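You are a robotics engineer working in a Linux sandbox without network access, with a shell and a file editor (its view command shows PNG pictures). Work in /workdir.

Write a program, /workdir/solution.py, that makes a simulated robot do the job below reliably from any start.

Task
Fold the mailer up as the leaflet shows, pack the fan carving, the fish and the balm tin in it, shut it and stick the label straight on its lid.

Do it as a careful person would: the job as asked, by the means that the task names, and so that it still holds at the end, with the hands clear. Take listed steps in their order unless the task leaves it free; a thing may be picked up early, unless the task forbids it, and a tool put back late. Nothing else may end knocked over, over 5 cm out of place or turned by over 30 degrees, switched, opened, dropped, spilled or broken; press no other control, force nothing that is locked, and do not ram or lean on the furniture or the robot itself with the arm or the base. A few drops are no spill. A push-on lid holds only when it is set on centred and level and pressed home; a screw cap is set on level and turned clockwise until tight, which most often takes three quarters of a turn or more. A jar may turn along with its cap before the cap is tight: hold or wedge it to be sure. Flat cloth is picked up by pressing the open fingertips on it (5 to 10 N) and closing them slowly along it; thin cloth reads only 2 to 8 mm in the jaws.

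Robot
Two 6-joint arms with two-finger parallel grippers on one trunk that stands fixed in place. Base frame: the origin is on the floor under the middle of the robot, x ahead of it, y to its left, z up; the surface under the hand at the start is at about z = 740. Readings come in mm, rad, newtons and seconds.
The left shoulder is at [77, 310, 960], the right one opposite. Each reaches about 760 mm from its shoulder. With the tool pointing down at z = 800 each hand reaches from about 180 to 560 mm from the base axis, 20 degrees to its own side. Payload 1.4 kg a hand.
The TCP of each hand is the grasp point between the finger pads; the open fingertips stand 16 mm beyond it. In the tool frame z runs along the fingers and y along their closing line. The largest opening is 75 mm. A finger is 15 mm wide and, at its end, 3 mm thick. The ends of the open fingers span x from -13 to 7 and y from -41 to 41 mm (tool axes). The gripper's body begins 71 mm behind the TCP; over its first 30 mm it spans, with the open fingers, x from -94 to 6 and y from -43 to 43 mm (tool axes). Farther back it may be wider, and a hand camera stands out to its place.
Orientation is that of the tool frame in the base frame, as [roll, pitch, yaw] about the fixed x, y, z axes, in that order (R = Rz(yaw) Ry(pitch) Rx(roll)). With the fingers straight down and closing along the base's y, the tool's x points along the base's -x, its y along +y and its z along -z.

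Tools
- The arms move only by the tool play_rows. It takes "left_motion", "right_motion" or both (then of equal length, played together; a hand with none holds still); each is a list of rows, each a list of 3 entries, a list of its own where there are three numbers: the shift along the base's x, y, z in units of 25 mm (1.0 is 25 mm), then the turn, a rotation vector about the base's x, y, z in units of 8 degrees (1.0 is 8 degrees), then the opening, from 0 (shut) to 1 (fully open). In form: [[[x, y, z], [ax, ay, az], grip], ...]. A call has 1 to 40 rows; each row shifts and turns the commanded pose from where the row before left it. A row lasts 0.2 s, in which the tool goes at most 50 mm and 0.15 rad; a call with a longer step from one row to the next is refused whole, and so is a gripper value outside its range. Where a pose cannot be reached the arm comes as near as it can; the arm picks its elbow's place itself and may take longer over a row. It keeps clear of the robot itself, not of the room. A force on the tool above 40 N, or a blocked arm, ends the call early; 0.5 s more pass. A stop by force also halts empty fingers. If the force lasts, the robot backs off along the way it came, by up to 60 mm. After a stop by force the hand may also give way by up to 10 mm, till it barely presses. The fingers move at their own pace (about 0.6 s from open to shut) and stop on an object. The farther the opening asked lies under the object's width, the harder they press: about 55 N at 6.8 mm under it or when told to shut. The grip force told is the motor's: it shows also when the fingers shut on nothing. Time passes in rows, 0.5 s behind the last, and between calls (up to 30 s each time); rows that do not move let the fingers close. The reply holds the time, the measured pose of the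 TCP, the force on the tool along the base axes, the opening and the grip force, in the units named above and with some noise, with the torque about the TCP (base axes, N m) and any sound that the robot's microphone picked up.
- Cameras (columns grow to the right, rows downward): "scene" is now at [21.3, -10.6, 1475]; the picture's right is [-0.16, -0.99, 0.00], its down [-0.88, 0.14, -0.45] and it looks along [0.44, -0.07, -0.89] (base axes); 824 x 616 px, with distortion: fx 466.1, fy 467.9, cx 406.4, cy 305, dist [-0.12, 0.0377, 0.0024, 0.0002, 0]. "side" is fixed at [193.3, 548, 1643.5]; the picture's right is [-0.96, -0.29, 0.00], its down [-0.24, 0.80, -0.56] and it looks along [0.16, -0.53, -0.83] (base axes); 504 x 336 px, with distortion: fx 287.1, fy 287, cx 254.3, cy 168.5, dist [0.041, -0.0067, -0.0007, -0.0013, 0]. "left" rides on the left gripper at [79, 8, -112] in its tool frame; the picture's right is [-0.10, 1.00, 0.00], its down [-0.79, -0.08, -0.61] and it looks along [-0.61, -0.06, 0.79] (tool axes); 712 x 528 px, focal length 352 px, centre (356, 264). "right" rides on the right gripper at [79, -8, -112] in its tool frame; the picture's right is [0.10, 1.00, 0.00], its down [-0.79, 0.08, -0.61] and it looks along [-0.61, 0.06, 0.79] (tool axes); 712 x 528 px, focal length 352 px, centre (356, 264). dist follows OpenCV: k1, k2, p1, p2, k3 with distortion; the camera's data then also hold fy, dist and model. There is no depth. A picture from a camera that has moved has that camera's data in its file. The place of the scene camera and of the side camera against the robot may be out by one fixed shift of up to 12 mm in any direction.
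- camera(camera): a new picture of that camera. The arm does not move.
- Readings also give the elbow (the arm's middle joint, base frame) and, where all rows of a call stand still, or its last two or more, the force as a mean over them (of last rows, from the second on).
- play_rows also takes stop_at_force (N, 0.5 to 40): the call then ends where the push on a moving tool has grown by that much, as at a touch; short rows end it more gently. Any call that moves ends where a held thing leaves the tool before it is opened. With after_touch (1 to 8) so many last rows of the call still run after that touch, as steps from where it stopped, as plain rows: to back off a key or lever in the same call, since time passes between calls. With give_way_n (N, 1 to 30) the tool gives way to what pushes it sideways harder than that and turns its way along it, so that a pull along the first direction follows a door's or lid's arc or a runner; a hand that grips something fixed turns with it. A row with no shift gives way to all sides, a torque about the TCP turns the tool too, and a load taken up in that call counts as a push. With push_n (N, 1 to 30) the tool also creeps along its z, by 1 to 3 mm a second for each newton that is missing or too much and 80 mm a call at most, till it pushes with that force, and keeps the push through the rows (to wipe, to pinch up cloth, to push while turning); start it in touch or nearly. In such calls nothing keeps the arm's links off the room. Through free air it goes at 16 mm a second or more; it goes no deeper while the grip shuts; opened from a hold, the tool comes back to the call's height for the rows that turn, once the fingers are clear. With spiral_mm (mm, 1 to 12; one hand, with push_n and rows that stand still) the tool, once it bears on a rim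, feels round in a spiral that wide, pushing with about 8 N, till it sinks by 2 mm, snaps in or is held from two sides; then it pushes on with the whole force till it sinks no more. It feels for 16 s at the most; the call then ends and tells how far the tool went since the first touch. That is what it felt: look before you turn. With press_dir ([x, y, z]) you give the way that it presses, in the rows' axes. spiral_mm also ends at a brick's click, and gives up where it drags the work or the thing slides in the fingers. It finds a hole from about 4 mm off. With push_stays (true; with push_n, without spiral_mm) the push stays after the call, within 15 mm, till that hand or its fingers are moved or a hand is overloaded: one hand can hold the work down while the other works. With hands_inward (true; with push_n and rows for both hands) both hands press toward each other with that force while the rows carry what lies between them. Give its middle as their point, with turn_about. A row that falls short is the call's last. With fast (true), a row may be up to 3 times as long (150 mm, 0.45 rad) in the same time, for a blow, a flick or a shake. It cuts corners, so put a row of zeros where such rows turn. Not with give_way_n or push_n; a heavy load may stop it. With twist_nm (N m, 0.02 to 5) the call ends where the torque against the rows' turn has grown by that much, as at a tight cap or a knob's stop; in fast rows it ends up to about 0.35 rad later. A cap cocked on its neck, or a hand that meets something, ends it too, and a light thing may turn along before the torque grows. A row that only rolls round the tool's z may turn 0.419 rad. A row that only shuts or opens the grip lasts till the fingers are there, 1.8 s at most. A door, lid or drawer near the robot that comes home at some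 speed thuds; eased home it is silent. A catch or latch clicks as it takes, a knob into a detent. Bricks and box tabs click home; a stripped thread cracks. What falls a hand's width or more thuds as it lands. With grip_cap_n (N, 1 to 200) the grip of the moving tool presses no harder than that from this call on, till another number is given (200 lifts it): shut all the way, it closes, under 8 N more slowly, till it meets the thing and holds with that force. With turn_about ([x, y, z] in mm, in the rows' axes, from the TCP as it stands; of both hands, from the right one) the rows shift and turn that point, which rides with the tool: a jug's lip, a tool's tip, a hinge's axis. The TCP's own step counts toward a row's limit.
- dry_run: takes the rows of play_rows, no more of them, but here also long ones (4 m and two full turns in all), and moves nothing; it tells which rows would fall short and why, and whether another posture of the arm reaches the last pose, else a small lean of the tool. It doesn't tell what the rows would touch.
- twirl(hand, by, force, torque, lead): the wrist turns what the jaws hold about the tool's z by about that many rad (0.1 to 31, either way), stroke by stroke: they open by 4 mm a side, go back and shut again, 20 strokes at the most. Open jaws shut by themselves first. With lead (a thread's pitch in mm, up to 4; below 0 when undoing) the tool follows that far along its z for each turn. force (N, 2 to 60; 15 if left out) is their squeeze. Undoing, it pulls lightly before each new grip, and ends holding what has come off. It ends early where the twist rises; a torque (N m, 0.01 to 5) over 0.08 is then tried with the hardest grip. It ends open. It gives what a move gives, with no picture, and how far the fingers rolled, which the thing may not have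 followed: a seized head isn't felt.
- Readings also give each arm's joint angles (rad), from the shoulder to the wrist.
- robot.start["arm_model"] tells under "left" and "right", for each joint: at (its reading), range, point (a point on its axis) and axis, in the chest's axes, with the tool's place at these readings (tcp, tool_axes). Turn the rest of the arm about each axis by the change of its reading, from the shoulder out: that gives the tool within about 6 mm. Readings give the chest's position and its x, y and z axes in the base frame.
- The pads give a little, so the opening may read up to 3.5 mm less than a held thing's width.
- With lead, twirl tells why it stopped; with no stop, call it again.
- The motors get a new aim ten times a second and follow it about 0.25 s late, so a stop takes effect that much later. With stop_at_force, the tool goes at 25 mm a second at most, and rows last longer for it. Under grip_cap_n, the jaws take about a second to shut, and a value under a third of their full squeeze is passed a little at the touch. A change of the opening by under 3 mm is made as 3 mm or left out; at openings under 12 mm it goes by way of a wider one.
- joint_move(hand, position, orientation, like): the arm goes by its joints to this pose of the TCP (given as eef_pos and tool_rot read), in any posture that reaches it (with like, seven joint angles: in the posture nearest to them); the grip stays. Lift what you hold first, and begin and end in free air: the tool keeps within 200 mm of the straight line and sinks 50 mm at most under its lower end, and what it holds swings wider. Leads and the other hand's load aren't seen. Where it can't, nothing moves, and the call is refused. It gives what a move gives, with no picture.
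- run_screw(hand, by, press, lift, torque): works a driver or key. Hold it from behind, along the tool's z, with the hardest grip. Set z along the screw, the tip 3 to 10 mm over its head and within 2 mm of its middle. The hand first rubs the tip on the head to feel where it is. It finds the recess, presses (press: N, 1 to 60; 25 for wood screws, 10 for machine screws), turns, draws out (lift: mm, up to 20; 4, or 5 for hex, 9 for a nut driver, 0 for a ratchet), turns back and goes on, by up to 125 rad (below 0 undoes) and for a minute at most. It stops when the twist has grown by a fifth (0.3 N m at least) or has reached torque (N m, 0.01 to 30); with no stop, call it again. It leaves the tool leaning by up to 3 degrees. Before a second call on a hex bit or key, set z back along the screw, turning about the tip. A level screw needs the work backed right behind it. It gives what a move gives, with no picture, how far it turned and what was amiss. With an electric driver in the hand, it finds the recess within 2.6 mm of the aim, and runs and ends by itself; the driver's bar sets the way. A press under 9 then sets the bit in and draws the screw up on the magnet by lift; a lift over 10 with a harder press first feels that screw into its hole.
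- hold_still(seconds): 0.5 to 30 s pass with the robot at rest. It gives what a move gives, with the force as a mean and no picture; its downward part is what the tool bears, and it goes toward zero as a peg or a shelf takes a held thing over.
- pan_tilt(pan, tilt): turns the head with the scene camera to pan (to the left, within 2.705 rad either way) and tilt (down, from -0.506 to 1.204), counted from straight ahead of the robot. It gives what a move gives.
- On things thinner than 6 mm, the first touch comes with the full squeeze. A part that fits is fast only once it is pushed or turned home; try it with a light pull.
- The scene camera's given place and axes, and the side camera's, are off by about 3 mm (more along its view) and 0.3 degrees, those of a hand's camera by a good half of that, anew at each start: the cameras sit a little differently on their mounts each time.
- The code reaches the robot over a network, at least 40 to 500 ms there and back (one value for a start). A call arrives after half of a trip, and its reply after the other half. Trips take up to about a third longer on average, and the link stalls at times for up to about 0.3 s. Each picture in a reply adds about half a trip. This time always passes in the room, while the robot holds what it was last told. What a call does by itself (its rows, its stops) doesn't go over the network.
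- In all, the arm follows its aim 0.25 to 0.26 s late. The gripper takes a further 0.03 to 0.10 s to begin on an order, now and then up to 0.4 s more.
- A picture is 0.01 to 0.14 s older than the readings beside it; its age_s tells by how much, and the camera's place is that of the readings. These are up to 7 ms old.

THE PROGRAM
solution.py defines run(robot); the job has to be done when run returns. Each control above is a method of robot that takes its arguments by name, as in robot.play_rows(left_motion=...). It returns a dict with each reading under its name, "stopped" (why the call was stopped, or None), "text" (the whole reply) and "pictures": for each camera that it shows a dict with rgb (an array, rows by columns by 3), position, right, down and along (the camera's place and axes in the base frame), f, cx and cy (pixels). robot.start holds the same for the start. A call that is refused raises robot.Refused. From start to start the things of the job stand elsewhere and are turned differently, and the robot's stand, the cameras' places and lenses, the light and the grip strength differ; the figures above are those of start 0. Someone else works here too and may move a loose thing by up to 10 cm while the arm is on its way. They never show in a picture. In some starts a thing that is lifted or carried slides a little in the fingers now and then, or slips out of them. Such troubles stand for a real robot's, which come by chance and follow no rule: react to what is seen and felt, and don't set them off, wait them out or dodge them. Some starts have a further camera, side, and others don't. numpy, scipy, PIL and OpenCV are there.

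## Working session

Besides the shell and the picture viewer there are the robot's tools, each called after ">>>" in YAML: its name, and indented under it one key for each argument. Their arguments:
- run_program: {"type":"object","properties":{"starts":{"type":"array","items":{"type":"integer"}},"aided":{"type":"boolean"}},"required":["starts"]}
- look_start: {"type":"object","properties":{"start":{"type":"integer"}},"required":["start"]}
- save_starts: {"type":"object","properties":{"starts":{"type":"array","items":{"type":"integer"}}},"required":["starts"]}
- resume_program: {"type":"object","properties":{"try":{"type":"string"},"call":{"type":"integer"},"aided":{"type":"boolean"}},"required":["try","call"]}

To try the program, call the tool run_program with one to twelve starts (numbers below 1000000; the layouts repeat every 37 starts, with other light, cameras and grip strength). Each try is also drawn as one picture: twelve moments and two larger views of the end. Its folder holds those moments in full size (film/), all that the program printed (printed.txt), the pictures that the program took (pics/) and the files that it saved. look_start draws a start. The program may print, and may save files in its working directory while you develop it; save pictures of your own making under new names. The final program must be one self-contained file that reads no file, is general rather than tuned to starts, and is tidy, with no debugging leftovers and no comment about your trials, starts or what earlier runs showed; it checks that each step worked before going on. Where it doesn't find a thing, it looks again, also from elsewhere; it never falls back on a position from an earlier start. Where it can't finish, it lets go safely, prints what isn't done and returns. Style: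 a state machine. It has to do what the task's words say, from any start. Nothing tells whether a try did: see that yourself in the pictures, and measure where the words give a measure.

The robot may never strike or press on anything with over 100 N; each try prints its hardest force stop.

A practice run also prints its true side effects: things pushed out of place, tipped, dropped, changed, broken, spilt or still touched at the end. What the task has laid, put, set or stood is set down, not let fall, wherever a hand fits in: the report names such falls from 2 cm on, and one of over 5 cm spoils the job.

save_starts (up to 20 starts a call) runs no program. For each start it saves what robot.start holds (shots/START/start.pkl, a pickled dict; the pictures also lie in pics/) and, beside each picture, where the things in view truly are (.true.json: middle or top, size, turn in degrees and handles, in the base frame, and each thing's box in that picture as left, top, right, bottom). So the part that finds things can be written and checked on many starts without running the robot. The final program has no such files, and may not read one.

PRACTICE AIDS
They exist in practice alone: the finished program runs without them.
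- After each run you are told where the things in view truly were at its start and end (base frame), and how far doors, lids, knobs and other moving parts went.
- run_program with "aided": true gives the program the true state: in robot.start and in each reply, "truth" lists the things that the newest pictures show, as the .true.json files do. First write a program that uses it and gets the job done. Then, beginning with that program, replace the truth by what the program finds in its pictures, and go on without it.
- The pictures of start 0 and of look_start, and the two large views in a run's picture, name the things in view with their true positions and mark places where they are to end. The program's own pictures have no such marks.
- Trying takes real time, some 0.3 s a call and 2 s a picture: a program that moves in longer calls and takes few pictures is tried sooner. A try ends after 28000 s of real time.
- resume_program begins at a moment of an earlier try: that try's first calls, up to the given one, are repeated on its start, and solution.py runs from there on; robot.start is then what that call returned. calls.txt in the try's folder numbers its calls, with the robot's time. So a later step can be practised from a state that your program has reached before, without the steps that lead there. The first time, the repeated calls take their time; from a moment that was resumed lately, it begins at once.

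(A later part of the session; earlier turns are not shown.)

```bash
cd /workdir && cat src/f_moves.py src/g_lid.py
```

```text
# ---------------------------------------------------------------- moves by touch

NO_PUSH = (0, 0, 0)


def press_down(hand, force, against=(0, 0), height=CARD):
    """Set the fingertips on what lies under them and leave them pressing."""
    hand.sweep([dict(z=height + 9), dict(z=height - 1, speed=4), dict(push=(0, 0, 3 - force)),
                dict(push=(*against, 3 - force))])


def touch_down(hand, height=0.0, reach=9):
    """Lower the working point till it stays behind its command; give the height at which it rests."""
    hand.sweep([dict(z=height + 14), dict(z=height + 7, speed=4)])
    lag = hand.miss()[2]
    for depth in np.arange(1, reach, 1.3):
        hand.go(z=height - lag - depth, speed=3)
        if hand.miss()[2] > lag + 1.2:
            return hand.where()[2]
    raise Failed('nothing was felt under the fingers')


def pinch(hand, what, thinnest=1.0, thickest=4.5, **change):
    hand.go(gap=0, **change)
    if not thinnest < hand.gap < thickest:
        hand.go(settle=3)
    if not thinnest < hand.gap < thickest:
        raise Failed(f'the {what} is not between the fingers')


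def let_go(hand):
    """Set down what a hand carries, open its fingers and draw them out of whatever they are at."""
    hand.take_stance()
    while hand.laden and hand.gap > 10 and hand.miss()[2] < 4:
        hand.go(z=hand.stance['z'] - 6, gap=0)
    hand.laden = False
    hand.sweep([dict(gap=min(hand.gap + 16, WIDEST))], settle=3, grip_cap_n=200)
    ways = [dict(z=max(hand.stance['z'] + 70, 150)), dict(w=min(hand.stance['w'] + 140, 450))]
    for way in ways[::-1] if abs(hand.axes[1, 2]) > 0.85 else ways:
        with suppress(Failed):
            hand.go(speed=12, **way)


# ---------------------------------------------------------------- moves for the flat blank

HALF_DEPTH, WALL = 61.5, 73.0
EAR_HINGE, EAR = 95.0, 57.5
SIDE_HINGE, SIDE_EDGE, ROLL_HINGE, TAB = 98.2, 250.0, 175.0, 3.0


def drag(hands, box, goal):
    """Slide the flat blank to a goal under the fingertips of both hands."""
    for hand in hands:
        hand.fly(box, u=0, w=135, z=45, gap=30)
        touch_down(hand, CARD)
        hand.go(push=(0, 0, -5))
        spot = hand.mirror * [0, 135, 0]
        way = (goal.world(spot) - box.world(spot)) @ goal.axes * hand.mirror
        hand.stance['push'] = way * 6 / max(np.linalg.norm(way), 8) - [0, 0, 5]
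    for share in 0.1, 0.4, 0.7, 1, 1, 1, 1:
        for hand in hands:
            lack = np.r_[np.clip(0.35 * hand.miss()[:2], -2, 2), np.clip(0.5 * (15 - hand.force[2]), -4, 3)]
            hand.stance['push'] = hand.stance['push'] - lack
        hands[0].carry(box.toward(goal, share), both=True)
    for hand in hands:
        u, w, _ = hand.where()
        hand.go(u=u, w=w, push=(0, 0, -4))
    for hand in hands:
        hand.sweep([dict(push=NO_PUSH), dict(z=10), dict(z=60)])


def on_arc(key, hinge, angle, radius, height=CARD / 2, force=0.0, lead=0.0, **rest):
    """The stance on a flap that is folded up by an angle, pushing toward its hinge and leading round it."""
    away, up = np.sign(hinge) * np.array([key == 'u', key == 'w', 0]), np.array([0, 0, 1])
    push = -(force * cos(angle) + lead * sin(angle)) * away + (lead * cos(angle) - force * sin(angle)) * up
    return {key: hinge + np.sign(hinge) * radius * cos(angle), 'z': height + radius * sin(angle), 'push': push, **rest}


def feel_edge(hand, edge):
    """Slide a fingertip along the table till it stops at a flap's edge; give that edge and the table's height."""
    hand.go(w=edge + 7, z=20, push=NO_PUSH)
    table = touch_down(hand)
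    hand.go(w=edge, z=hand.stance['z'] - 0.8, push=(0, -14, 0), speed=1)
    while hand.where()[2] < table + 0.8 and hand.stance['z'] < table + 4:
        hand.go(z=hand.stance['z'] + 0.9, settle=1)
    return np.clip(hand.where()[1], edge - 5, edge + 4), table


def lift_by_edge(hand, hinge, edge, angle, force=16, dip=0):
    """Raise a flat flap by the friction of a fingertip against its edge, and let it spring back.

    Up to the angle dip the hand turns with the flap, so that its other finger keeps the hinge down.
    """
    edge, table = feel_edge(hand, edge)
    hand.sweep([dict(w=edge, push=(0, -force, 0))]
               + [on_arc('w', hinge, a, edge - hinge, table + 1.5, force + min(a / 4, 2), speed=1 if a < 8 else 3 + a / 6,
                         roll=hand.stance['roll'] - min(a, np.interp(a, (25, 60), (dip, 0))))
                  for a in np.r_[5, 8, np.linspace(13, angle, 9)]])
    hand.go(speed=8, **on_arc('w', hinge, angle - 6, edge - hinge + 12, table))
    return table


def start_side(hand, box, force):
    """Bend a side's inner wall up so far that a finger gets under it."""
    hand.fly(box, u=-30, w=SIDE_EDGE, z=70, roll=4, gap=73, finger=OUTER)
    hand.go(u=next((u for u in range(-44, 0, 8) if hand.reaches(u=u - 4, z=-12)), 0), z=45)
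    lift_by_edge(hand, ROLL_HINGE, SIDE_EDGE + TAB * (hand.stance['u'] < -10), 85, force, dip=9)
    hand.go(u=-20, w=205, z=105)


def crease_ear(hand, box, u, angle):
    """Fold an ear, from the angle that it has, so far over its flat wall that it springs back to upright."""
    hand.fly(box, u=u, w=160, z=80, roll=4, pitch=-14 * (u < 0), gap=60, finger=OUTER)
    table = lift_by_edge(hand, EAR_HINGE, EAR_HINGE + EAR, 68) if angle < 20 else 1
    hand.sweep([dict(w=160, z=50, roll=15, gap=30), dict(w=158, z=table + 4, roll=22)]
               + [dict(w=w, z=z, speed=8) for w, z in ((140, table + 6), (128, 16), (112, 28), (95, 38))])
    hand.sweep([on_arc('w', EAR_HINGE, a, 41, roll=25, gap=20) for a in (115, 140, 158, 172)], speed=10,
               settle=20 if hand.name == 'left' else 8)
    hand.sweep([on_arc('w', EAR_HINGE, a, 44) for a in (130, 100, 75)] + [dict(z=90, w=130, roll=10)], speed=16)


# ---------------------------------------------------------------- moves for the walls

def on_back_ear(wall, pitch, up=37, out=30, floor=0):
    """The stance on a back ear, so far up its wall and out from it; wall and floor slope by these angles."""
    height = 2 * HALF_DEPTH * sin(floor) + up * sin(wall) + out * cos(wall)
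    return dict(u=HALF_DEPTH * (2 * cos(floor) - 1) + up * cos(wall) - out * sin(wall),
                z=height + CARD / 2 - FINGERTIP_HALF_WIDTH * abs(sin(pitch)), pitch=pitch)


def grip_back_ear(hand, box, wall, pitch):
    hand.fly(box, w=EAR_HINGE + 3, gap=40, **on_back_ear(wall, pitch, up=60, out=90))
    hand.sweep([dict(speed=16, **on_back_ear(wall, pitch)), dict(w=EAR_HINGE)])
    pinch(hand, 'back ear')


def turn_back_wall(hand, start, end):
    """Take the back wall, by its gripped ear, from one pair of wall and floor slopes to another."""
    lean = hand.stance['pitch'] - start[0]
    hand.sweep([on_back_ear(wall, wall + lean, floor=floor) for wall, floor in np.linspace(start, end, 12)], settle=1)
    if hand.gap < 0.8:
        raise Failed('the back ear has slipped from the fingers')


def leave_back_ear(hand):
    hand.go(gap=35)
    hand.sweep([on_back_ear(40, 0, up=70, out=75), dict(u=0, w=170, z=150, pitch=10)])


def tip_box(hand):
    """Tip the box by its back ear over its front wall, which the other hand holds down, and so crease that wall."""
    press_down(hand.other, 12)
    turn_back_wall(hand, (41, 1), (88, 68))
    turn_back_wall(hand, (88, 68), (58, 30))
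    hand.other.sweep([dict(push=NO_PUSH), dict(z=55)])
    turn_back_wall(hand, (58, 30), (41, 1))


def raise_front_wall(hand, rest):
    """Take the front wall's raised edge on a pad, push the wall upright and pinch it."""
    depth = min(WALL * sin(rest) - 13, 25)

    def by_edge(angle):
        return on_arc('u', -HALF_DEPTH, angle, WALL, CARD / 2 - depth + np.interp(angle, (28, 60), (0, 4)),
                      3 * cos(angle), (angle - rest) / 15, gap=np.interp(angle, (40, 85), (74, 20)))

    hand.sweep([dict(u=-138, gap=74, finger=INNER, speed=25), dict(z=22, speed=14)]
               + [by_edge(angle) for angle in np.linspace(rest, 90, 9)], speed=8)
    hand.go(z=40, roll=-1, pitch=28, gap=16, push=(3.5, 0, -1), speed=8)
    pinch(hand, 'front wall', 1, 6, u=-HALF_DEPTH + 2, finger=MIDDLE, push=NO_PUSH, settle=2)


def pin_front_ear(hand, heading, slack):
    """Lower the fingers that hold the back ear over the front ear. Tells whether that went in between them."""
    hand.sweep([dict(heading=heading, w=EAR_HINGE + 30 * sin(heading), **on_back_ear(70, 32))]
               + [on_back_ear(wall, wall - 42) for wall in (80, 90)] + [dict(push=(-3, 0, -10))], speed=12, settle=1)
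    lag, force = hand.miss(), hand.force[2]
    for pitch in 52, 55, 57, 59, 61, 63:
        hand.go(settle=1, **on_back_ear(90, pitch))
        if hand.miss()[2] - lag[2] + (hand.force[2] - force) / 4 > 3:
            break
    return pitch > 56 and hand.miss()[0] - lag[0] < slack


def on_inner_wall(outer, bend, radius=45, off=3, **rest):
    """The stance on a side's inner wall when the outer wall slopes and the inner is bent by these angles."""
    slopes = np.array([outer, outer + bend / 2, outer + bend, outer + bend - 90])
    lengths = np.array([WALL, 6.9, radius, off])
    return dict(w=SIDE_HINGE + lengths @ cos(slopes), z=CARD / 2 + lengths @ sin(slopes), **rest)


def lift_side(hand, box, outer, bend):
    """Pinch a side's bent inner wall and draw the outer wall up by it, so that it stays half raised."""
    edge = on_inner_wall(outer, bend, 75, 0)['w']
    hand.fly(box, u=-15, w=edge + 32, z=115, roll=35, pitch=12, gap=70, finger=OUTER)
    hand.sweep([dict(w=max(edge + beyond, 206), z=z) for beyond, z in ((32, 75), (16, 31), (0, 17), (-17, 14))]
               + [on_inner_wall(outer, 55 - outer, off=1)], speed=14)
    hand.go(gap=0, settle=1)
    if hand.gap > 1:
        hand.sweep([on_inner_wall(outer, 90 - roll - outer, off=0, finger=MIDDLE, roll=roll, pitch=12 + outer / 5)
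                    for outer, roll in np.linspace((10, 29), (80, -12), 8)], speed=16, settle=3)
    hand.go(gap=40, finger=MIDDLE)
    hand.sweep([dict(w=hand.stance['w'] + 20, z=170), dict(w=235, z=150, roll=30)])


def astride_side(outer, bend):
    """The stance with the inner fingertip on a side's inner wall and the outer one behind its outer wall."""
    stance = on_inner_wall(outer, bend, np.interp(bend, (30, 62, 100), (22, 40, 50)), finger=INNER)
    beside = np.interp(bend, (62, 100, 125, 155), (3, 10, 10, 3))
    out = SIDE_HINGE + 58 * cos(outer) + beside * sin(outer) - stance['w']
    down = stance['z'] - 58 * sin(outer) + beside * cos(outer)
    roll = np.clip(np.degrees(np.arctan2(down, out)), 3, 50)
    pitch = np.interp(outer, (50, 88), (15, np.interp(bend, (62, 100), (32, 42))))
    gap = np.clip(min(out / cos(roll), (stance['z'] - 16) / sin(roll)), 30, 74)
    return dict(stance, u=np.interp(pitch, (15, 32), (-5, 5)), roll=roll, pitch=pitch, gap=gap)


def roll_side(hand, box, outer, bend):
    """Lead a half raised side over the ears and take it between the fingers."""
    first, over = astride_side(outer, bend), (88, np.clip(bend, 62, 85))
    slope = 75 - first['roll']
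    before = dict(first, w=first['w'] + 65 * cos(slope), z=first['z'] + 65 * sin(slope))
    hand.fly(box, **dict(before, z=155))
    hand.sweep([dict(before, speed=20)] + [astride_side(*pair) for pair in np.linspace((outer, bend), over, 7)],
               speed=12)
    hand.sweep([astride_side(*pair) for pair in np.linspace(over, (89, 155), 9)], speed=10)


def squeeze_side(hand):
    """Shut the fingers on a straddled side. Tells whether both its walls are between them."""
    for _ in range(4):
        hand.go(w=EAR_HINGE, z=25, gap=0, settle=3)
        if hand.gap < 9.8:
            break
        hand.go(gap=hand.gap + 4)
    return 6.5 < hand.gap < 15


def press_side(hand):
    """Press a squeezed side's tabs home with the palm. Tells whether they clicked, or hold the wall off the finger."""
    hand.clicks = 0
    hand.sweep([dict(gap=0)], settle=2, grip_cap_n=2)
    hand.sweep([dict(z=18, push=(0, 0, -force)) for force in (0, 5, 10, 15, 20, 22, 24)], settle=4)
    for force in np.arange(27, 52, 3):
        if np.linalg.norm(hand.force) > 32.5:
            break
        hand.go(push=(0, 0, -force), settle=4)
    hand.go(settle=8)
    hand.sweep([dict(push=(0, 0, -12)), dict(push=NO_PUSH)])
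    hand.sweep([dict(gap=28), dict(z=27, speed=3)], settle=2, grip_cap_n=200)
    hand.go(gap=20, w=EAR_HINGE - 1, settle=3)
    return hand.clicks > 0 or hand.squeeze < 0.7


def lock_side(hand):
    """Shut a straddled side and leave it. Tells whether it is locked."""
    hand.sweep([dict(finger=MIDDLE, u=u, w=101 - gap / 2, gap=gap, roll=0, z=25) for u, gap in ((15, 28), (21, 22))],
               speed=10)
    locked = any(squeeze_side(hand) and press_side(hand) for _ in range(4))
    hand.go(gap=26 if locked else 60, settle=2)
    hand.sweep([dict(z=40), dict(u=5, z=110, pitch=30), dict(u=-35, pitch=18), dict(u=-50, w=190, z=125)], speed=16)
    return locked


def hold_side(hand, box):
    """Take a locked side between the fingers, not so hard that its tabs are wedged out."""
    hand.fly(box, u=-25, w=EAR_HINGE, z=115, pitch=18, gap=34)
    hand.sweep([dict(z=42)], speed=16, grip_cap_n=22)
    pinch(hand, 'side of the box', 7, 12, settle=3)


def leave_side(hand):
    hand.go(gap=26, push=NO_PUSH, settle=2)
    hand.sweep([dict(z=105, u=-35), dict(z=125, u=-50, w=190)], grip_cap_n=200)


# ---------------------------------------------------------------- moves for the lid

LID, WING_HINGE = 119.8, 87.3
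RIM = WALL + CARD / 2


def hold_lid(hand, box):
    """Pinch the upright lid across the hinge of a flat wing."""
    hand.fly(box, u=20, w=210, z=165, heading=90, pitch=70, gap=50)
    hand.sweep([dict(u=HALF_DEPTH + 2, w=175), dict(w=70, z=150)], speed=20)
    pinch(hand, 'lid')


def fold_wing(hand, box):
    """Sweep a wing round with one finger till it lies on the upright lid, and squeeze the two."""
    def on_wing(angle):
        radius, force = np.interp(angle, (90, 140), (47, 37)), np.interp(angle, (0, 50, 110, 165), (0, 3, 3, 0))
        u = HALF_DEPTH - radius * sin(angle) + np.interp(angle, (0, 90), (8, 1.5)) * cos(angle)
        behind = HALF_DEPTH + np.interp(angle, (0, 90, 140), (14, 12, 3))
        return dict(u=u, w=WING_HINGE + radius * cos(angle) + 1.5 * sin(angle), gap=behind - u,
                    push=(-force * cos(angle), -force * sin(angle), 0))

    hand.fly(box, u=0, w=210, z=150, heading=90, pitch=72, finger=INNER, gap=6)
    hand.sweep([dict(u=HALF_DEPTH + 25, w=175, z=130), dict(w=on_wing(0)['w'])])
    hand.sweep([on_wing(angle) for angle in (0, 25, 50, 70, 90, 110, 130, 150, 165)], speed=8)
    pinch(hand, 'folded wing', 4, 11, u=HALF_DEPTH - 0.5, finger=MIDDLE, settle=3)


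def leave_wing(hand):
    hand.sweep([dict(u=HALF_DEPTH - 18, gap=50, push=NO_PUSH), dict(u=HALF_DEPTH - 28, w=85, gap=74), dict(w=130),
                dict(w=190, z=170)], speed=14)


def on_lid(lid, radius):
    """The place (u, z) on the lid's outer face, so far from its hinge, when it is shut by an angle."""
    return np.array([HALF_DEPTH - radius * sin(lid) + CARD / 2 * cos(lid),
                     RIM + radius * cos(lid) + CARD / 2 * sin(lid)])


def on_tuck(lid, tuck, radius):
    """The place (u, z) on the tuck flap's outer face, so far from its hinge."""
    return on_lid(lid, LID) - on_lid(lid, 0) + on_lid(lid + tuck, radius)


def at(place, **rest):
    return dict(u=place[0], z=place[1], **rest)


def start_tuck(hand, box):
    """Pinch the upright tuck flap and bend it forward, so that it stays leaning."""
    hand.fly(box, u=40, w=170, z=280, heading=90, pitch=50, gap=50)
    hand.sweep([dict(u=HALF_DEPTH + 2, w=110, z=280), dict(w=15, z=RIM + LID + 38, pitch=42)], speed=20)
    pinch(hand, 'tuck flap')
    hand.sweep([at(on_tuck(0, angle, 40), roll=-angle, push=(0, 0, -4)) for angle in range(0, 71, 10)], settle=3)
    hand.sweep([at(on_tuck(0, angle, 40), roll=-angle, push=NO_PUSH) for angle in (60, 50, 38)])
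    hand.go(gap=30)
    hand.go(speed=14, **at(on_tuck(0, 32, 88)))


def behind_tuck(lid, tuck, radius=50):
    """The stance with the inner fingertip on the tuck flap and the outer one clear of the lid."""
    u, z = on_tuck(lid, tuck, radius)
    return dict(u=u, z=z, finger=INNER, roll=-lid * tuck / 220,
                gap=np.clip(HALF_DEPTH - (z - RIM) * sin(lid) / cos(lid) + 22 - u, 12, 74))


def fold_tuck(hand, box, lid, tuck):
    """Come down behind the leaning tuck flap and sweep it round to an angle."""
    hand.fly(box, u=30, w=170, z=280, heading=90, pitch=45, gap=12, finger=INNER)
    hand.sweep([dict(behind_tuck(lid, 5, 88), w=20, pitch=42), dict(behind_tuck(lid, 15), w=5, speed=14)])
    for angles in np.array_split(np.linspace(25, tuck, 11), 3):
        hand.sweep([dict(behind_tuck(lid, angle), push=(0, 0, -3)) for angle in angles], speed=10)
        if hand.miss()[2] > 12:
            raise Failed('the tuck flap does not fold')


def leave_tuck(hand):
    hand.sweep([dict(behind_tuck(0, angle, 52), push=NO_PUSH) for angle in (110, 90, 65)]
               + [dict(z=260, w=60, gap=30), dict(w=190, z=240, pitch=60)], speed=14)


def astride_lid(lid):
    """The stance with the outer fingertip on the lid and the inner one holding the tuck flap in."""
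    front = on_tuck(lid, 114, 48)
    du, dz = on_lid(lid, LID - np.interp(lid, (0, 35), (20, 40))) - front
    return at(front, finger=INNER, gap=np.hypot(du, dz), roll=-np.degrees(np.arctan2(dz, du)),
              push=(0, 0, np.interp(lid, (15, 42), (-8, -4))))


def lower_lid(hand, lid):
    """Bring the lid down with its tuck flap held in, till the flap is behind the front wall."""
    for angles in np.array_split(np.linspace(lid, 58, 6), 3):
        hand.sweep([astride_lid(angle) for angle in angles], speed=8)
    for angle, gap, roll in (62, 54, -15), (70, 66, 0):
        hand.go(speed=8, **at(on_lid(angle, LID - 40), finger=OUTER, gap=gap, roll=roll))


def press_lid(hand):
    hand.sweep([at(on_lid(angle, LID - 40), gap=70, roll=5, push=(0, 0, -4)) for angle in (80, 90)], speed=6, settle=1)
    hand.sweep([dict(push=(0, 0, -force)) for force in (8, 12, 16, 20)], settle=4)
    hand.sweep([dict(push=NO_PUSH), dict(z=130, speed=10), dict(w=150)])
```

```bash
cd /workdir && cat src/g_pack.py; sed -n 1,260p src/h_job.py
```

```text
# ---------------------------------------------------------------- moves for the goods

# Each thing's width, where along its length and under which heading it is taken, and the stance for laying it down.
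GOODS = {'fan carving': (54, 2, 68, dict(u=7, w=-39, heading=0, pitch=32, roll=7)),
         'fish': (34, -7, 90, dict(u=7, w=13, heading=0, pitch=31, roll=0)),
         'balm tin': (49, 0, 90, dict(u=1, w=49, heading=90, pitch=8, roll=-6))}


def hover(hand, name, spot):
    width, _, heading, place = GOODS[name]
    hand.fly(spot, **dict(place, u=-10, w=25, z=80, heading=heading, gap=min(width + 26, 74)))


def straddle(hand, spot, hold):
    """Bring the pads, which lie behind the leaning fingertips, over the place where a thing is to be held."""
    heading = hand.stance['heading']
    hand.refer(spot)
    hand.go(u=0, w=hold - hand.stance['pitch'] / 3, z=BOARD + 32, heading=heading, settle=2)


def pick(hand, name):
    """Take the thing under the fingers across its width, and lift it clear of the others."""
    width, _, _, place = GOODS[name]
    lag = hand.miss()[2]
    ground = touch_down(hand, BOARD + 4, 20) - hand.gap / 2 * abs(sin(place['roll']))
    hand.sweep([dict(z=ground + 2 - max(lag, 0)), dict(gap=0)], settle=4, grip_cap_n=25)
    hand.laden = True
    hand.go(z=ground + 45, speed=10)
    if abs(hand.gap - width) > 7:
        raise Failed(f'the {name} is not between the fingers')


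def lay(hand, name, box, hold):
    """Carry the held thing round the wing and over the wall, and ease it down and up to its neighbour."""
    width, _, _, place = GOODS[name]
    hand.refer(box)
    beside = max(hand.stance['w'], 255)
    hand.sweep([dict(w=beside), dict(place, u=-6, w=beside, z=60), dict(w=165, z=RIM + 24), dict(w=place['w'] + 7)])
    hand.go(u=place['u'] - hold)
    hand.sweep([dict(z=34, speed=16), dict(z=28, speed=3)])
    lag = hand.miss()[2]
    for z in np.arange(24, -12, -2.5):
        hand.go(z=z, w=place['w'] + np.interp(z, (8, 16), (0, 7)))
        if hand.miss()[2] > lag + 2.5:
            break
    if hand.gap < width - 12:
        raise Failed(f'the {name} has slipped from the fingers')
    hand.laden = False
    hand.sweep([dict(gap=hand.gap + 7)], settle=2, grip_cap_n=200)
    hand.sweep([dict(z=30, speed=8), dict(z=RIM + 25), dict(u=-8), dict(w=250)])


# ---------------------------------------------------------------- moves for the label

LID_TOP = RIM + CARD / 2
LABEL_PLACE = 0, -20, 0


def take_label(hand, label):
    """Pinch the label's free end and peel it off its feeder."""
    hand.refer(label)
    hand.sweep([dict(u=-54, w=0, z=80, heading=90, roll=-62, speed=14), dict(u=-34, z=76)], speed=6)
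    hand.sweep([dict(u=-33, z=79, gap=8), dict(u=-32, z=82, gap=0)], settle=2)
    hand.sweep([dict(u=-32, z=90), dict(u=-28, z=110), dict(u=-24, z=135), dict(z=170, speed=12)], speed=5)


def lay_label(hand, spot):
    """Bring the label's far end down on the lid, then its held end."""
    hand.refer(spot)
    hand.sweep([dict(u=-15, w=0, z=127, heading=90, speed=12), dict(u=-24, z=110), dict(u=-29, z=95),
                dict(u=-31, z=84)], speed=6)


def free_label(hand):
    """Open the fingers and draw the lower one out from under the label."""
    hand.go(finger=INNER, gap=14, settle=3)
    hand.sweep([dict(u=-46, z=84, roll=-55), dict(u=-64, z=86), dict(u=-70, z=130, speed=16)], speed=3)
    hand.go(u=-30, w=120, z=160)


def reach_label(hand, spot):
    hand.fly(spot, u=20, w=80, z=150, heading=90, pitch=30, gap=8)
    hand.go(w=0, z=100)
    press_down(hand, 14, height=LID_TOP)


def rub_label(hand):
    """Press the label on at its ends, its corners and its middle."""
    for w, gap in (0, 66), (-18, 70), (18, 70), (0, 24):
        hand.sweep([dict(push=NO_PUSH), dict(z=96), dict(u=0, w=w, gap=gap)])
        press_down(hand, 12, height=LID_TOP)
    hand.sweep([dict(push=NO_PUSH), dict(z=96), dict(w=100, z=150)])


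# ---------------------------------------------------------------- what the robot knows of the work

SURVEY = [dict(u=10, w=60, z=130, heading=20, pitch=-10), dict(u=20, w=110, z=110, heading=85),
          dict(u=10, w=70, z=70, heading=100, roll=-20), dict(u=30, w=120, z=80, heading=65, pitch=20),
          dict(u=20, w=110, z=90, heading=40, roll=25), dict(u=10, w=90, z=80, roll=35),
          dict(u=30, w=50, z=70, pitch=15), dict(u=10, w=0, z=70, heading=-30, roll=-10, pitch=-15)]
# For each kind of hinge: the least angle that will do once it is creased, the usual one, and the largest.
CREASED = {'inner': (22, 30, 140), 'ear': (78, 90, 120), 'front': (19, 28, 92), 'back': (0, 41, 60),
           'outer': (19, 30, 70), 'tuck': (52, 68, 110), 'wing': (85, 100, 135), 'lid': (86, 90, 92)}


class Bench:
    """The two hands, and the mailer's place and folds as last seen."""

    def __init__(self, robot):
        self.robot = robot
        self.left, self.right = self.hands = [Hand(robot, name, robot.start) for name in ('left', 'right')]
        self.left.other, self.right.other = self.right, self.left
        self.box = self.lane = self.scene_pose = None
        self.folds = dict.fromkeys(PANELS, 0.0)

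    def park(self):
        for hand in self.hands:
            hand.park()

    def scene(self):
        view = View(self.robot.camera(camera='scene')['pictures']['scene'])
        if self.scene_pose:
            view.place, view.axes = self.scene_pose
        return view

    def locate_blank(self):
        view = self.scene()
        rough = search_blank(view, self.box, 130, 40, cell=3.0)
        if len(settle_view(view, rough, (8, 4, 3), [30, 30, 0, 0, 0, 5])[0]) < 80:
            raise Failed('the blank is not in sight')
        place, axes = self.scene_pose
        back = axes @ view.axes.T
        self.box = Frame(*(place + back @ (rough.origin - view.place))[:2], rough.yaw + turn_of(back)[2])

    def survey(self, hand):
        """Learn an arm's errors from its camera's pictures of the blank."""
        sightings, misses, before = [], [], self.box
        for stance in SURVEY:
            hand.fly(Frame(np.clip(self.box.x, 310, 380), self.box.y), **stance)
            view = hand.look()
            hide_shut_fingers(view, hand.side)
            carry_view(view, search_blank(view, self.box, 60, 12, blur=2), self.box)
            if len(settle_view(view, self.box, (15, 8, 4, 3), [30, 30, 30, 8, 8, 8])[0]) > 40:
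                sightings.append((view, view.place, view.axes))
                misses = fit_arm(hand, sightings)
        if sum(miss < 5 for miss in misses) < 5:
            raise Failed(f'the {hand.name} hand\'s pictures of the blank do not agree')
        hand.chain.tip = FINGERTIP + np.median([see_fingertips(view) for view, _, _ in sightings], 0)
        hand.fly(self.box, u=0, w=80, z=50, gap=8)
        hand.chain.tip[2] += touch_down(hand, CARD) - CARD + 0.5
        hand.sweep([dict(z=20), dict(z=160, w=100)])
        hand.park()
        self.locate_blank()
        if not self.box.near(before, 2, 1):
            raise Failed('the blank has moved')

    def locate(self, *hands):
        """Find the mailer anew; the stances of the given hands, which are at it, go along. Gives the sight of it."""
        edges = Edges(self.scene(), self.box)
        edges.locate(self.folds)
        self.box = edges.frame
        for hand in hands:
            if not hand.frame.near(self.box, 25, 10):
                raise Failed('the mailer has moved')
            hand.frame = self.box
        return edges

    def measure(self, *groups, hand=None):
        """Find the mailer and the angles of some groups of hinges, with the help of a hand's camera if given."""
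        sights = [self.locate()]
        if hand:
            sights.append(Edges(hand.look(), self.box, 3))
            sights[1].search(self.folds, 4, 0.7, 1.2)
        self.fit(sights, groups)

    def fit(self, sights, groups, reluctance=0.5):
        for names in groups:
            choices = {name: [self.folds[name], *np.arange(0, CREASED[name.split()[-1]][2], 1.5 * len(names)**2)]
                       for name in names}
            self.folds.update(fit_hinges(sights, self.folds, choices, reluctance))

    def overviews(self):
        """Sights of the mailer with the hands clear: from the scene camera, then from each hand's camera."""
        yield Edges(self.scene(), self.box)
        for hand in self.hands:
            hand.fly(Frame(0, self.lane), u=370, w=260, z=220, heading=90, pitch=30, gap=74)
            view = hand.look()
            hand.park()
            yield Edges(view, self.box)

    def reassess(self, doubtful):
        """Find the mailer by the panels that are not in doubt, then the angles of the doubtful hinges."""
        for edges in self.overviews():
            with suppress(Failed):
                edges.locate({**self.folds, **dict.fromkeys(doubtful, np.nan)})
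                self.fit([edges], [doubtful], reluctance=7)
            with suppress(Failed):
                edges.locate(self.folds)
                self.box = edges.frame
                return
        raise Failed('the mailer is not in sight')

    def creased(self, name):
        return self.folds[name] >= CREASED[name.split()[-1]][0]

    def until_creased(self, name, tries, hand=None):
        """Give out tries till a hinge is seen to stay folded far enough."""
        for attempt in tries:
            if self.creased(name):
                return
            yield attempt
            self.folds[name] = CREASED[name.split()[-1]][1]
            self.measure([name], hand=hand)
        if not self.creased(name):
            raise Failed(f'the {name} hinge does not stay folded')

    def seek(self, hand, name, ground, swing):
        """Look for a thing on a hand's side with the scene camera, then with that hand's camera."""
        region = Frame(450, self.lane + 200 * hand.side)
        spot = see_thing(self.scene(), name, region, ground, 330, swing)
        for w, heading in (330, 0), (240, 25), (400, -15):
            if spot is None:
                hand.fly(Frame(0, self.lane), u=290, w=w, z=200, heading=heading, gap=74)
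                spot = see_thing(hand.look(), name, region, ground, 330, swing)
        return spot

    def slide_box(self, x, y):
        """Take the box by its left side to a place, and keep hold of it."""
        hold_side(self.left, self.box)
        self.box = Frame(x, y)
        self.left.carry(self.box)

    def bring_box(self, x, y):
        if not self.box.near(Frame(x, y), 18, 5):
            self.slide_box(x, y)
            leave_side(self.left)
            self.locate()

    def locked(self, hand):
        return self.folds[hand.name + ' outer'] > 83

    def spring_back(self):
        """Note the angles to which the flaps return when no hand holds them."""
        limits = {'right wing': 100} if self.locked(self.left) else {'front': 50, 'back': 40}
        self.folds.update({name: min(self.folds[name], limit) for name, limit in limits.items()})
        for hand in self.hands:
            if not self.locked(hand):
                self.folds[hand.name + ' inner'] += self.folds[hand.name + ' top']
                self.folds[hand.name + ' top'] = 0

    def fold_side(self, hand):
        outer, top, inner = (f'{hand.name} {part}' for part in ('outer', 'top', 'inner'))
        for _ in range(3):
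            for _ in self.until_creased(outer, range(3)):
                lift_side(hand, self.box, self.folds[outer], self.folds[inner])
            roll_side(hand, self.box, self.folds[outer], self.folds[inner])
            self.folds.update({outer: 90, top: 85, inner: 95})
            if lock_side(hand):
                return
            self.folds.update({outer: 50, top: 0, inner: 115})
            self.measure([outer, inner])
        raise Failed(f'the {hand.name} side does not lock')


# ---------------------------------------------------------------- the state machine

# The hinges whose angles are in doubt when a state breaks off.
AT_STAKE = {'raise_back': ['back'], 'raise_front': ['back'], 'pin_ears': ['back'], 'crease_tuck': ['tuck'],
            'lock_left_side': ['left outer', 'left inner'], 'lock_right_side': ['right outer', 'right inner'],
            'shut_lid': ['lid', 'tuck']}


class Job(Bench):
    """The states of the job. Each does one step, checks it, and gives the state that follows."""

    def __init__(self, robot):
        super().__init__(robot)
        self.packed, self.labelled, self.setbacks, self.broken_off = set(), False, 0, None

    def advance(self, state):
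        try:
            return state()
        except (Failed, self.robot.Refused) as trouble:
            print(f'Setback in {state.__name__}: {trouble}')
            self.setbacks += 1
            if state != self.recover:
                self.broken_off = state.__name__
            return self.recover if self.setbacks < 12 else self.finish

    def find_blank(self):
        """Find the blank, and take the scene camera's sight of it as the measure of all places."""
        self.park()
        for pan, tilt in (-0.1, 1.08), (-0.4, 1.0), (0.3, 1.0):
            self.robot.pan_tilt(pan=pan, tilt=tilt)
            view = self.scene()
            self.box = search_blank(view, Frame(350, 400 * pan), 240, 60, cell=3.0)
            if len(settle_view(view, self.box, (8, 4, 3), [30, 30, 8, 0.3, 0.3, 5])[0]) > 110:
                self.scene_pose, self.lane = (view.place, view.axes), self.box.y
                return self.survey_arms
        raise Failed('the blank is not in sight')

    def survey_arms(self):
        for hand in self.hands:
            if not hand.surveyed:
                self.survey(hand)
                hand.surveyed = True
        return self.square_blank

    def square_blank(self):
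        """Lay the blank square to the robot, where both hands reach all its flaps."""
        goal = Frame(np.clip(self.box.x, 303, 345), self.lane + 5)
        for _ in range(4):
            if not self.box.near(goal, 15, 5):
                drag(self.hands, self.box, goal)
                self.box = goal
                self.locate()
        if not self.box.near(goal, 30, 10):
            raise Failed('the blank does not slide')
        return self.crease_flaps

    def crease_flaps(self):
        """Crease the inner wall and the ears of each side while the other hand holds the blank down."""
        for hand in self.right, self.left:
            holder = hand.other
            inner, front, back = (f'{hand.name} {flap}' for flap in ('inner', 'front ear', 'back ear'))
            if all(map(self.creased, (inner, front, back))):
                continue
            hand.fly(self.box, u=0, w=200, z=110)
            holder.fly(self.box, u=-15, w=48, z=90, heading=85, pitch=30, gap=74)
            press_down(holder, 20, (0, -4))
            self.locate()
            for force in self.until_creased(inner, (15, 18, 12) * 2, hand):
                start_side(hand, self.box, force)
            for _ in self.until_creased(front, range(4), hand):
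                crease_ear(hand, self.box, -84, self.folds[front])
            hand.go(u=0, w=170, z=105, pitch=0)
            holder.sweep([dict(push=NO_PUSH), dict(z=20), dict(u=45)])
            press_down(holder, 20, (0, -4))
            self.locate()
            for _ in self.until_creased(back, range(4), hand):
                crease_ear(hand, self.box, 88, self.folds[back])
            holder.sweep([dict(push=NO_PUSH), dict(z=90), dict(w=120), dict(w=180, z=130, heading=20, pitch=0)])
        return self.raise_back

    def raise_back(self):
        """Lift the back wall by its left ear, and hand it over to the right hand."""
        left, right, wall = self.left, self.right, self.folds['back']
        self.locate()
        grip_back_ear(left, self.box, wall, max(6, wall - 30))
        turn_back_wall(left, (wall, 0), (max(wall, 20), 2))
        self.box = Frame(np.clip(self.box.x, 345, 374), self.lane + 10)
        left.carry(self.box)
```

```bash
cd /workdir && sed -n 260,500p src/h_job.py; cat dev/full.py; cat f.sh sm.sh
```

```text
        left.carry(self.box)
        turn_back_wall(left, (max(wall, 20), 2), (42, 1))
        self.folds['back'] = 41
        self.locate()
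        grip_back_ear(right, self.box, 41, 3)
        leave_back_ear(left)
        self.box = Frame(378, self.lane + 20)
        right.carry(self.box)
        right.sweep([dict(push=(5, 0, 0))] * 4 + [dict(push=NO_PUSH)])
        return self.raise_front

    def raise_front(self):
        self.locate()
        self.left.fly(self.box, u=-102, w=60, z=100, heading=90, pitch=16, gap=30)
        if self.folds['front']:
            self.measure(['front'], hand=self.left)
        for _ in self.until_creased('front', range(3), self.left):
            tip_box(self.right)
        self.right.go(push=(-2, 0, -8), speed=3, **on_back_ear(45, 7))
        self.folds['back'] = 45
        self.locate(self.left)
        raise_front_wall(self.left, self.folds['front'])
        self.folds['front'] = 88
        return self.pin_ears

    def pin_ears(self):
        """Take both right ears in the right hand, which so holds the front and the back wall upright."""
        left, right = self.left, self.right
        self.locate(right)
        right.go(push=NO_PUSH)
        turn_back_wall(right, (45, 0), (70, 0))
        self.folds['back'] = 89
        for heading, slack in (0, 4.5), (2.5, 4.5), (-2.5, 4.5), (1, 7), (-1.5, 10), (-4.5, 20), (4.5, 20):
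            if pin_front_ear(right, heading, slack):
                left.go(gap=24, settle=2)
                self.measure(['front'], hand=left)
                if self.folds['front'] > 85:
                    break
                left.go(gap=0)
            right.sweep([dict(push=NO_PUSH, **on_back_ear(88, 46)), on_back_ear(70, 32)], speed=12)
        else:
            raise Failed('the front ear does not go between the fingers')
        left.go(gap=40)
        left.sweep([dict(z=110), dict(w=150, z=130, gap=0)])
        self.measure(['front'])
        if self.folds['front'] < 80:
            raise Failed('the front wall does not stand')
        return self.lock_left_side

    def lock_left_side(self):
        self.fold_side(self.left)
        self.folds.update(front=89.5, back=89.5)
        self.right.go(gap=16, push=NO_PUSH)
        self.right.sweep([dict(u=20, z=90, pitch=42), dict(u=-15, w=200, z=150, pitch=12)])
        return self.lock_right_side

    def lock_right_side(self):
        self.locate()
        self.slide_box(378, self.lane + 90)
        self.left.go(push=(0, 0, -10))
        self.locate()
        self.fold_side(self.right)
        self.right.park()
        leave_side(self.left)
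        return self.pack

    def pack(self):
        self.locate()
        self.bring_box(350, max(self.lane + 20, -110))
        self.park()
        spots = {name: self.seek(self.left, name, BOARD, 180) for name in GOODS if name not in self.packed}
        for name, spot in spots.items():
            if spot is None:
                raise Failed(f'the {name} is not in sight')
            if not self.holds(spot):
                self.fetch(name, spot)
            self.packed.add(name)
        return self.check_packing

    def holds(self, spot):
        return all(np.abs(self.box.local(spot.origin)[:2]) < (HALF_DEPTH, EAR_HINGE))

    def fetch(self, name, spot):
        """Take a thing that was seen at a frame, after a closer look, and lay it in the box."""
        hand = self.left
        for _ in range(4):
            flip = (spot.yaw + 25) % 180 - 25 - spot.yaw
            hold = GOODS[name][1] * cos(flip)
            hover(hand, name, spot.moved(0, 0, flip))
            seen = see_thing(hand.look(), name, spot, BOARD, 120, 20)
            if seen and seen.near(spot, 25, 15):
                straddle(hand, seen.moved(0, 0, flip), hold)
                spot, seen = seen, see_thing(hand.look(), name, seen, BOARD, 120, 20) or seen
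                if seen.near(spot, 12, 10):
                    pick(hand, name)
                    self.locate()
                    return lay(hand, name, self.box, hold)
            if seen is None:
                break
            spot = seen
        raise Failed(f'the {name} is not where it was')

    def check_packing(self):
        self.park()
        view = self.locate().view
        for name in GOODS:
            spot = see_thing(view, name, self.box.moved(80, 150, 0), CARD, 330, 180)
            if spot and not self.holds(spot):
                self.packed.remove(name)
                raise Failed(f'the {name} is not in the box')
        self.bring_box(352, np.clip(self.lane + 60, -45, 20))
        return self.crease_tuck

    def crease_tuck(self):
        """Crease the tuck flap while the left hand holds the lid."""
        left, right = self.left, self.right
        hold_lid(left, self.box)
        left.go(push=(-2, 0, -5))
        self.locate()
        for _ in self.until_creased('tuck', range(3)):
            if self.folds['tuck'] < 25:
                start_tuck(right, self.box)
                self.folds['tuck'] = 35
                self.locate()
            fold_tuck(right, self.box, 0, 132)
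            right.go(settle=5)
            leave_tuck(right)
        return self.crease_wings

    def crease_wings(self):
        """Crease the right wing, and hold the lid by it for the left one."""
        left, right = self.left, self.right
        fold_wing(right, self.box)
        self.folds['right wing'] = 175
        right.go(push=(-1, 0, -9))
        if not left.parked:
            left.go(gap=30, push=NO_PUSH)
            left.go(w=190, z=165)
        self.locate()
        fold_wing(left, self.box)
        left.go(settle=3)
        for hand in self.hands:
            leave_wing(hand)
            self.folds[hand.name + ' wing'] = CREASED['wing'][1]
        self.locate()
        return self.shut_lid

    def shut_lid(self):
        right, lid = self.right, self.folds['lid']
        if lid < 60:
            fold_tuck(right, self.box, lid, 110)
            lower_lid(right, lid)
        else:
            right.fly(self.box, u=-10, w=5, z=170, heading=90, pitch=42, gap=70, finger=OUTER)
        press_lid(right)
        self.park()
        self.folds.update(lid=90, tuck=90)
        self.measure(['lid'])
        if not self.creased('lid'):
            raise Failed('the lid does not stay shut')
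        return self.stick_label

    def stick_label(self):
        left, right = self.left, self.right
        label = self.seek(right, 'label', FEEDER, 45)
        if label is None:
            raise Failed('the label is not in sight')
        if self.holds(label):
            reach_label(left, label)
            return self.press_label
        right.fly(label, u=-70, w=0, z=120, heading=90, roll=-55, gap=16)
        label = see_thing(right.look(), 'label', label, FEEDER, 30, 15)
        if label is None:
            raise Failed('the label is not where it was')
        take_label(right, label)
        right.fly(self.box.moved(*LABEL_PLACE), u=-15, w=0, z=165, heading=90, roll=-60)
        hanging = right.frame.moved(12, 0, 0).sloped(146, 33)
        label = see_thing(self.locate().view, 'label', hanging, 0, 20, 20)
        if label is None:
            raise Failed('the label is not in the fingers')
        spot = self.box.moved(*LABEL_PLACE)
        lay_label(right, spot.moved(0, 0, hanging.yaw - label.yaw).moved(0, -hanging.local(label.origin)[1], 0))
        reach_label(left, spot)
        free_label(right)
        right.park()
        return self.press_label

    def press_label(self):
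        rub_label(self.left)
        self.park()
        label = see_thing(self.locate().view, 'label', self.box, LID_TOP, 70, 30)
        if label is None:
            raise Failed('the label is not on the lid')
        self.labelled = label.near(self.box.moved(*LABEL_PLACE), 20, 8)
        return self.finish

    def recover(self):
        """Clear the hands, see how far the mailer is folded, and go on from there."""
        for hand in self.hands:
            if not hand.parked:
                let_go(hand)
        self.park()
        if not self.scene_pose:
            return self.find_blank
        if not self.right.surveyed:
            self.locate_blank()
            return self.survey_arms
        self.spring_back()
        self.reassess(AT_STAKE.get(self.broken_off, []))
        self.spring_back()
        if not self.locked(self.left):
            return self.square_blank if self.broken_off in ('square_blank', 'crease_flaps') else self.raise_back
        for done, state in ((self.locked(self.right), self.lock_right_side), (len(self.packed) == len(GOODS), self.pack),
                            (self.folds['tuck'] > 25, self.check_packing), (self.creased('right wing'), self.crease_tuck),
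                            (self.creased('left wing'), self.crease_wings), (self.creased('lid'), self.shut_lid)):
            if not done:
                return state
        return self.stick_label

    def finish(self):
        for hand in self.hands:
            if not hand.parked:
                with suppress(Failed, self.robot.Refused):
                    let_go(hand)
                    hand.park()
        steps = {'folding the mailer': all(map(self.locked, self.hands)),
                 **{f'packing the {name}': name in self.packed for name in GOODS},
                 'shutting the lid': self.creased('lid'), 'sticking the label on straight': self.labelled}
        undone = [step for step, done in steps.items() if not done]
        print('Not done: ' + ', '.join(undone) if undone else 'The mailer is packed, shut and labelled.')


def run(robot):
    job = Job(robot)
    state = job.find_blank
    while state:
        state = job.advance(state)
MAX_SETBACKS=3
#!/bin/bash
# f.sh run start from to [drop-regex] [width]
./l.sh $1 $2 $3 $4 300 | sed -E "s/ (${5:-XX})=[-0-9]+//g; s/ t[0-9]+ / /; /SEE/! s/\.[0-9]?//g" | cut -c1-${6:-135}
#!/bin/bash
date; for d in runs/$1_*; do echo "== $d $(grep saved $d/out.txt | tail -1)"; grep -E "^!!|BAD|THING|STOP" $d/out.txt | grep -v "left the tool\|^!! Setback" | cut -c1-150; [ -n "$2" ] && (grep -E "FIT" $d/out.txt | sed 's/^[0-9]* FIT //;s/right /R/g;s/left /L/g;s/ront //g;s/ack e/e/g;s/nner//g;s/ear//g' | tr -d '\n'; echo); done
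```

```bash
cd /workdir && ls dev; cat mk.py l.sh th.py an.py; cat dev/harness.py 2>/dev/null | head -150
```

```text
bot1.py
bot2.py
cam.py
data.py
debug.py
e1.py
e2.py
e3.py
fake.py
flat.py
full.py
kin.py
lib0.py
off.py
p1.py
reach.py
replay.py
tipforce.py
v1.py
v2.py
v3.py
v4.py
v5.py
v6.py
x1.py
x2.py
x3.py
x4.py
x5.py
x6.py
x7.py
x8.py
#!/usr/bin/env python3
# mk.py experiment [run:start:call ...]
import sys,glob,json
s=''.join(open(f).read() for f in sorted(glob.glob('/workdir/src/*.py')))+open('/workdir/dev/debug.py').read()
s+='RESUMES=[\n'
for a in sys.argv[2:]:
    r,st,c=map(int,a.split(':'));f=f'/workdir/runs/{r:03d}_start{st}/state_{c}.pkl'
    tj=json.load(open(glob.glob(f'/workdir/shots/{st%37}/pics/*scene.true.json')[0]));tj=tj if isinstance(tj,list) else tj['things']
    s+=f"({st},{c},{open(f,'rb').read()!r},{ {t['name']:t for t in tj if not t['name'].startswith('mailer')}!r}),\n"
s+=']\n'
for e in sys.argv[1].split('+'): s+=open(f'/workdir/dev/{e}.py').read()
compile(s,'s','exec');open('/workdir/solution.py','w').write(s)
#!/bin/bash
# l.sh run start from to [width]
awk -v a=$3 -v b=$4 '{ if ($1 ~ /^[0-9]+$/) n=$1; if (n>=a && n<=b) print }' runs/$1_start$2/out.txt | sed -E 's/\.0([],])/\1/g; s/\[ +/[/g; s/ +/ /g; s/ \]/]/g; s/ at / /; s/ miss / m/; s/ F \[/ F[/; s/, /,/g; s/ gap / g/' | cut -c1-${5:-175}
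#!/usr/bin/env python3
import pickle,sys
run,st,a,b=sys.argv[1:5];names=sys.argv[5:]
L=pickle.load(open(f'runs/{run}_start{st}/log.pkl','rb'));last={}
for n,k,r in L:
    if int(a)<=n<=int(b) and k!='loc':
        for t in r.get('truth') or []:
            if any(t['name'].startswith(x) for x in names):
                v=(tuple(int(x) for x in t['centre']),int(t.get('yaw',0)),t.get('tilt'))
                if last.get(t['name'])!=v: print(n,t['name'][:4],*v,end=' ; ');last[t['name']]=v
print()
#!/usr/bin/env python3
import pickle,sys
run,st,a,b,tol=sys.argv[1:6];names=sys.argv[6:]
L=pickle.load(open(f'runs/{run}_start{st}/log.pkl','rb'))
for x in names:
    last=None;print(st,x,end=': ')
    for n,k,r in L:
        if int(a)<=n<=int(b) and k!='loc':
            for t in r.get('truth') or []:
                if t['name']=='mailer '+x and (last is None or abs(last-t['now'])>float(tol)): print('%d:%.0f'%(n,t['now']),end=' ');last=t['now']
    print()
```

```bash
cd /workdir && for s in 22 40 1 27 5; do echo "--- $s"; grep -E "^== saved|^!!" runs/084_start$s/out.txt | cut -c1-140; done
```

```text
--- 22
== saved 6 -> survey_arms t8
== saved 86 -> square_blank t86
== saved 129 -> crease_flaps t114
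== saved 335 -> raise_back t321
== saved 363 -> raise_front t348
== saved 387 -> pin_ears t381
== saved 413 -> lock_left_side t400
== saved 472 -> lock_right_side t469
== saved 541 -> pack t547
== saved 679 -> check_packing t673
== saved 695 -> crease_tuck t693
!! Setback in crease_tuck: the tuck flap does not fold
== saved 727 -> recover t732
== saved 744 -> crease_tuck t756
!! Setback in crease_tuck: the tuck flap does not fold
== saved 761 -> recover t781
== saved 778 -> crease_tuck t804
== saved 787 -> crease_wings t822
== saved 817 -> shut_lid t860
!! Setback in shut_lid: the lid does not stay shut
== saved 848 -> recover t900
== saved 849 -> shut_lid t900
!! Setback in shut_lid: the lid does not stay shut
== saved 878 -> recover t943
!! too many
--- 40
== saved 6 -> survey_arms t5
== saved 78 -> square_blank t75
== saved 78 -> crease_flaps t75
== saved 323 -> raise_back t305
== saved 351 -> raise_front t331
== saved 375 -> pin_ears t362
== saved 399 -> lock_left_side t378
!! Setback in lock_left_side: stopped in row 8 (right hand): the force on the tool passed its limit at 40 N (the readings are from after the
== saved 422 -> recover t414
!! Setback in recover: the mailer is not in sight
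== saved 449 -> recover t467
!! Setback in recover: the mailer is not in sight
== saved 460 -> recover t504
!! Setback in recover: the mailer is not in sight
== saved 471 -> recover t540
!! too many
--- 1
== saved 6 -> survey_arms t7
== saved 88 -> square_blank t88
== saved 131 -> crease_flaps t118
== saved 335 -> raise_back t336
== saved 363 -> raise_front t364
== saved 387 -> pin_ears t398
== saved 411 -> lock_left_side t417
== saved 472 -> lock_right_side t491
== saved 541 -> pack t572
!! Setback in pack: the fish is not between the fingers
== saved 621 -> recover t651
== saved 630 -> pack t663
== saved 733 -> check_packing t752
== saved 749 -> crease_tuck t773
== saved 788 -> crease_wings t823
== saved 818 -> shut_lid t862
== saved 849 -> stick_label t903
!! Setback in stick_label: the mailer is not in sight
== saved 862 -> recover t922
== saved 871 -> stick_label t937
!! Setback in stick_label: the label is not in sight
== saved 881 -> recover t946
== saved 890 -> stick_label t953
!! Setback in stick_label: the label is not in sight
== saved 900 -> recover t962
!! too many
--- 27
== saved 6 -> survey_arms t10
== saved 78 -> square_blank t97
== saved 131 -> crease_flaps t138
== saved 353 -> raise_back t392
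== saved 381 -> raise_front t422
== saved 405 -> pin_ears t459
== saved 431 -> lock_left_side t482
== saved 501 -> lock_right_side t569
== saved 570 -> pack t660
== saved 766 -> check_packing t842
== saved 782 -> crease_tuck t864
== saved 821 -> crease_wings t918
== saved 851 -> shut_lid t959
== saved 882 -> stick_label t1003
!! Setback in stick_label: the mailer is not in sight
== saved 895 -> recover t1023
== saved 904 -> stick_label t1040
!! Setback in stick_label: the label is not in sight
== saved 914 -> recover t1051
== saved 923 -> stick_label t1060
!! Setback in stick_label: the label is not where it was
== saved 930 -> recover t1070
== saved 939 -> stick_label t1084
!! Setback in stick_label: the label is not where it was
== saved 946 -> recover t1094
!! too many
--- 5
== saved 6 -> survey_arms t10
== saved 78 -> square_blank t107
== saved 78 -> crease_flaps t107
== saved 282 -> raise_back t378
== saved 310 -> raise_front t413
!! Setback in raise_front: the back ear has slipped from the fingers
== saved 321 -> recover t431
== saved 338 -> raise_back t460
== saved 366 -> raise_front t498
== saved 390 -> pin_ears t538
== saved 416 -> lock_left_side t565
== saved 471 -> lock_right_side t647
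== saved 530 -> pack t735
== saved 690 -> check_packing t917
== saved 693 -> crease_tuck t922
== saved 732 -> crease_wings t982
== saved 762 -> shut_lid t1027
== saved 793 -> stick_label t1077
!! Setback in stick_label: stopped in row 3 (right hand): the force on the tool passed its limit at 43 N (the readings are from after the st
== saved 801 -> recover t1089
== saved 810 -> stick_label t1103
!! Setback in stick_label: the label is not in the fingers
== saved 823 -> recover t1125
== saved 832 -> stick_label t1141
!! Setback in stick_label: the label is not in the fingers
== saved 845 -> recover t1163
!! too many
```

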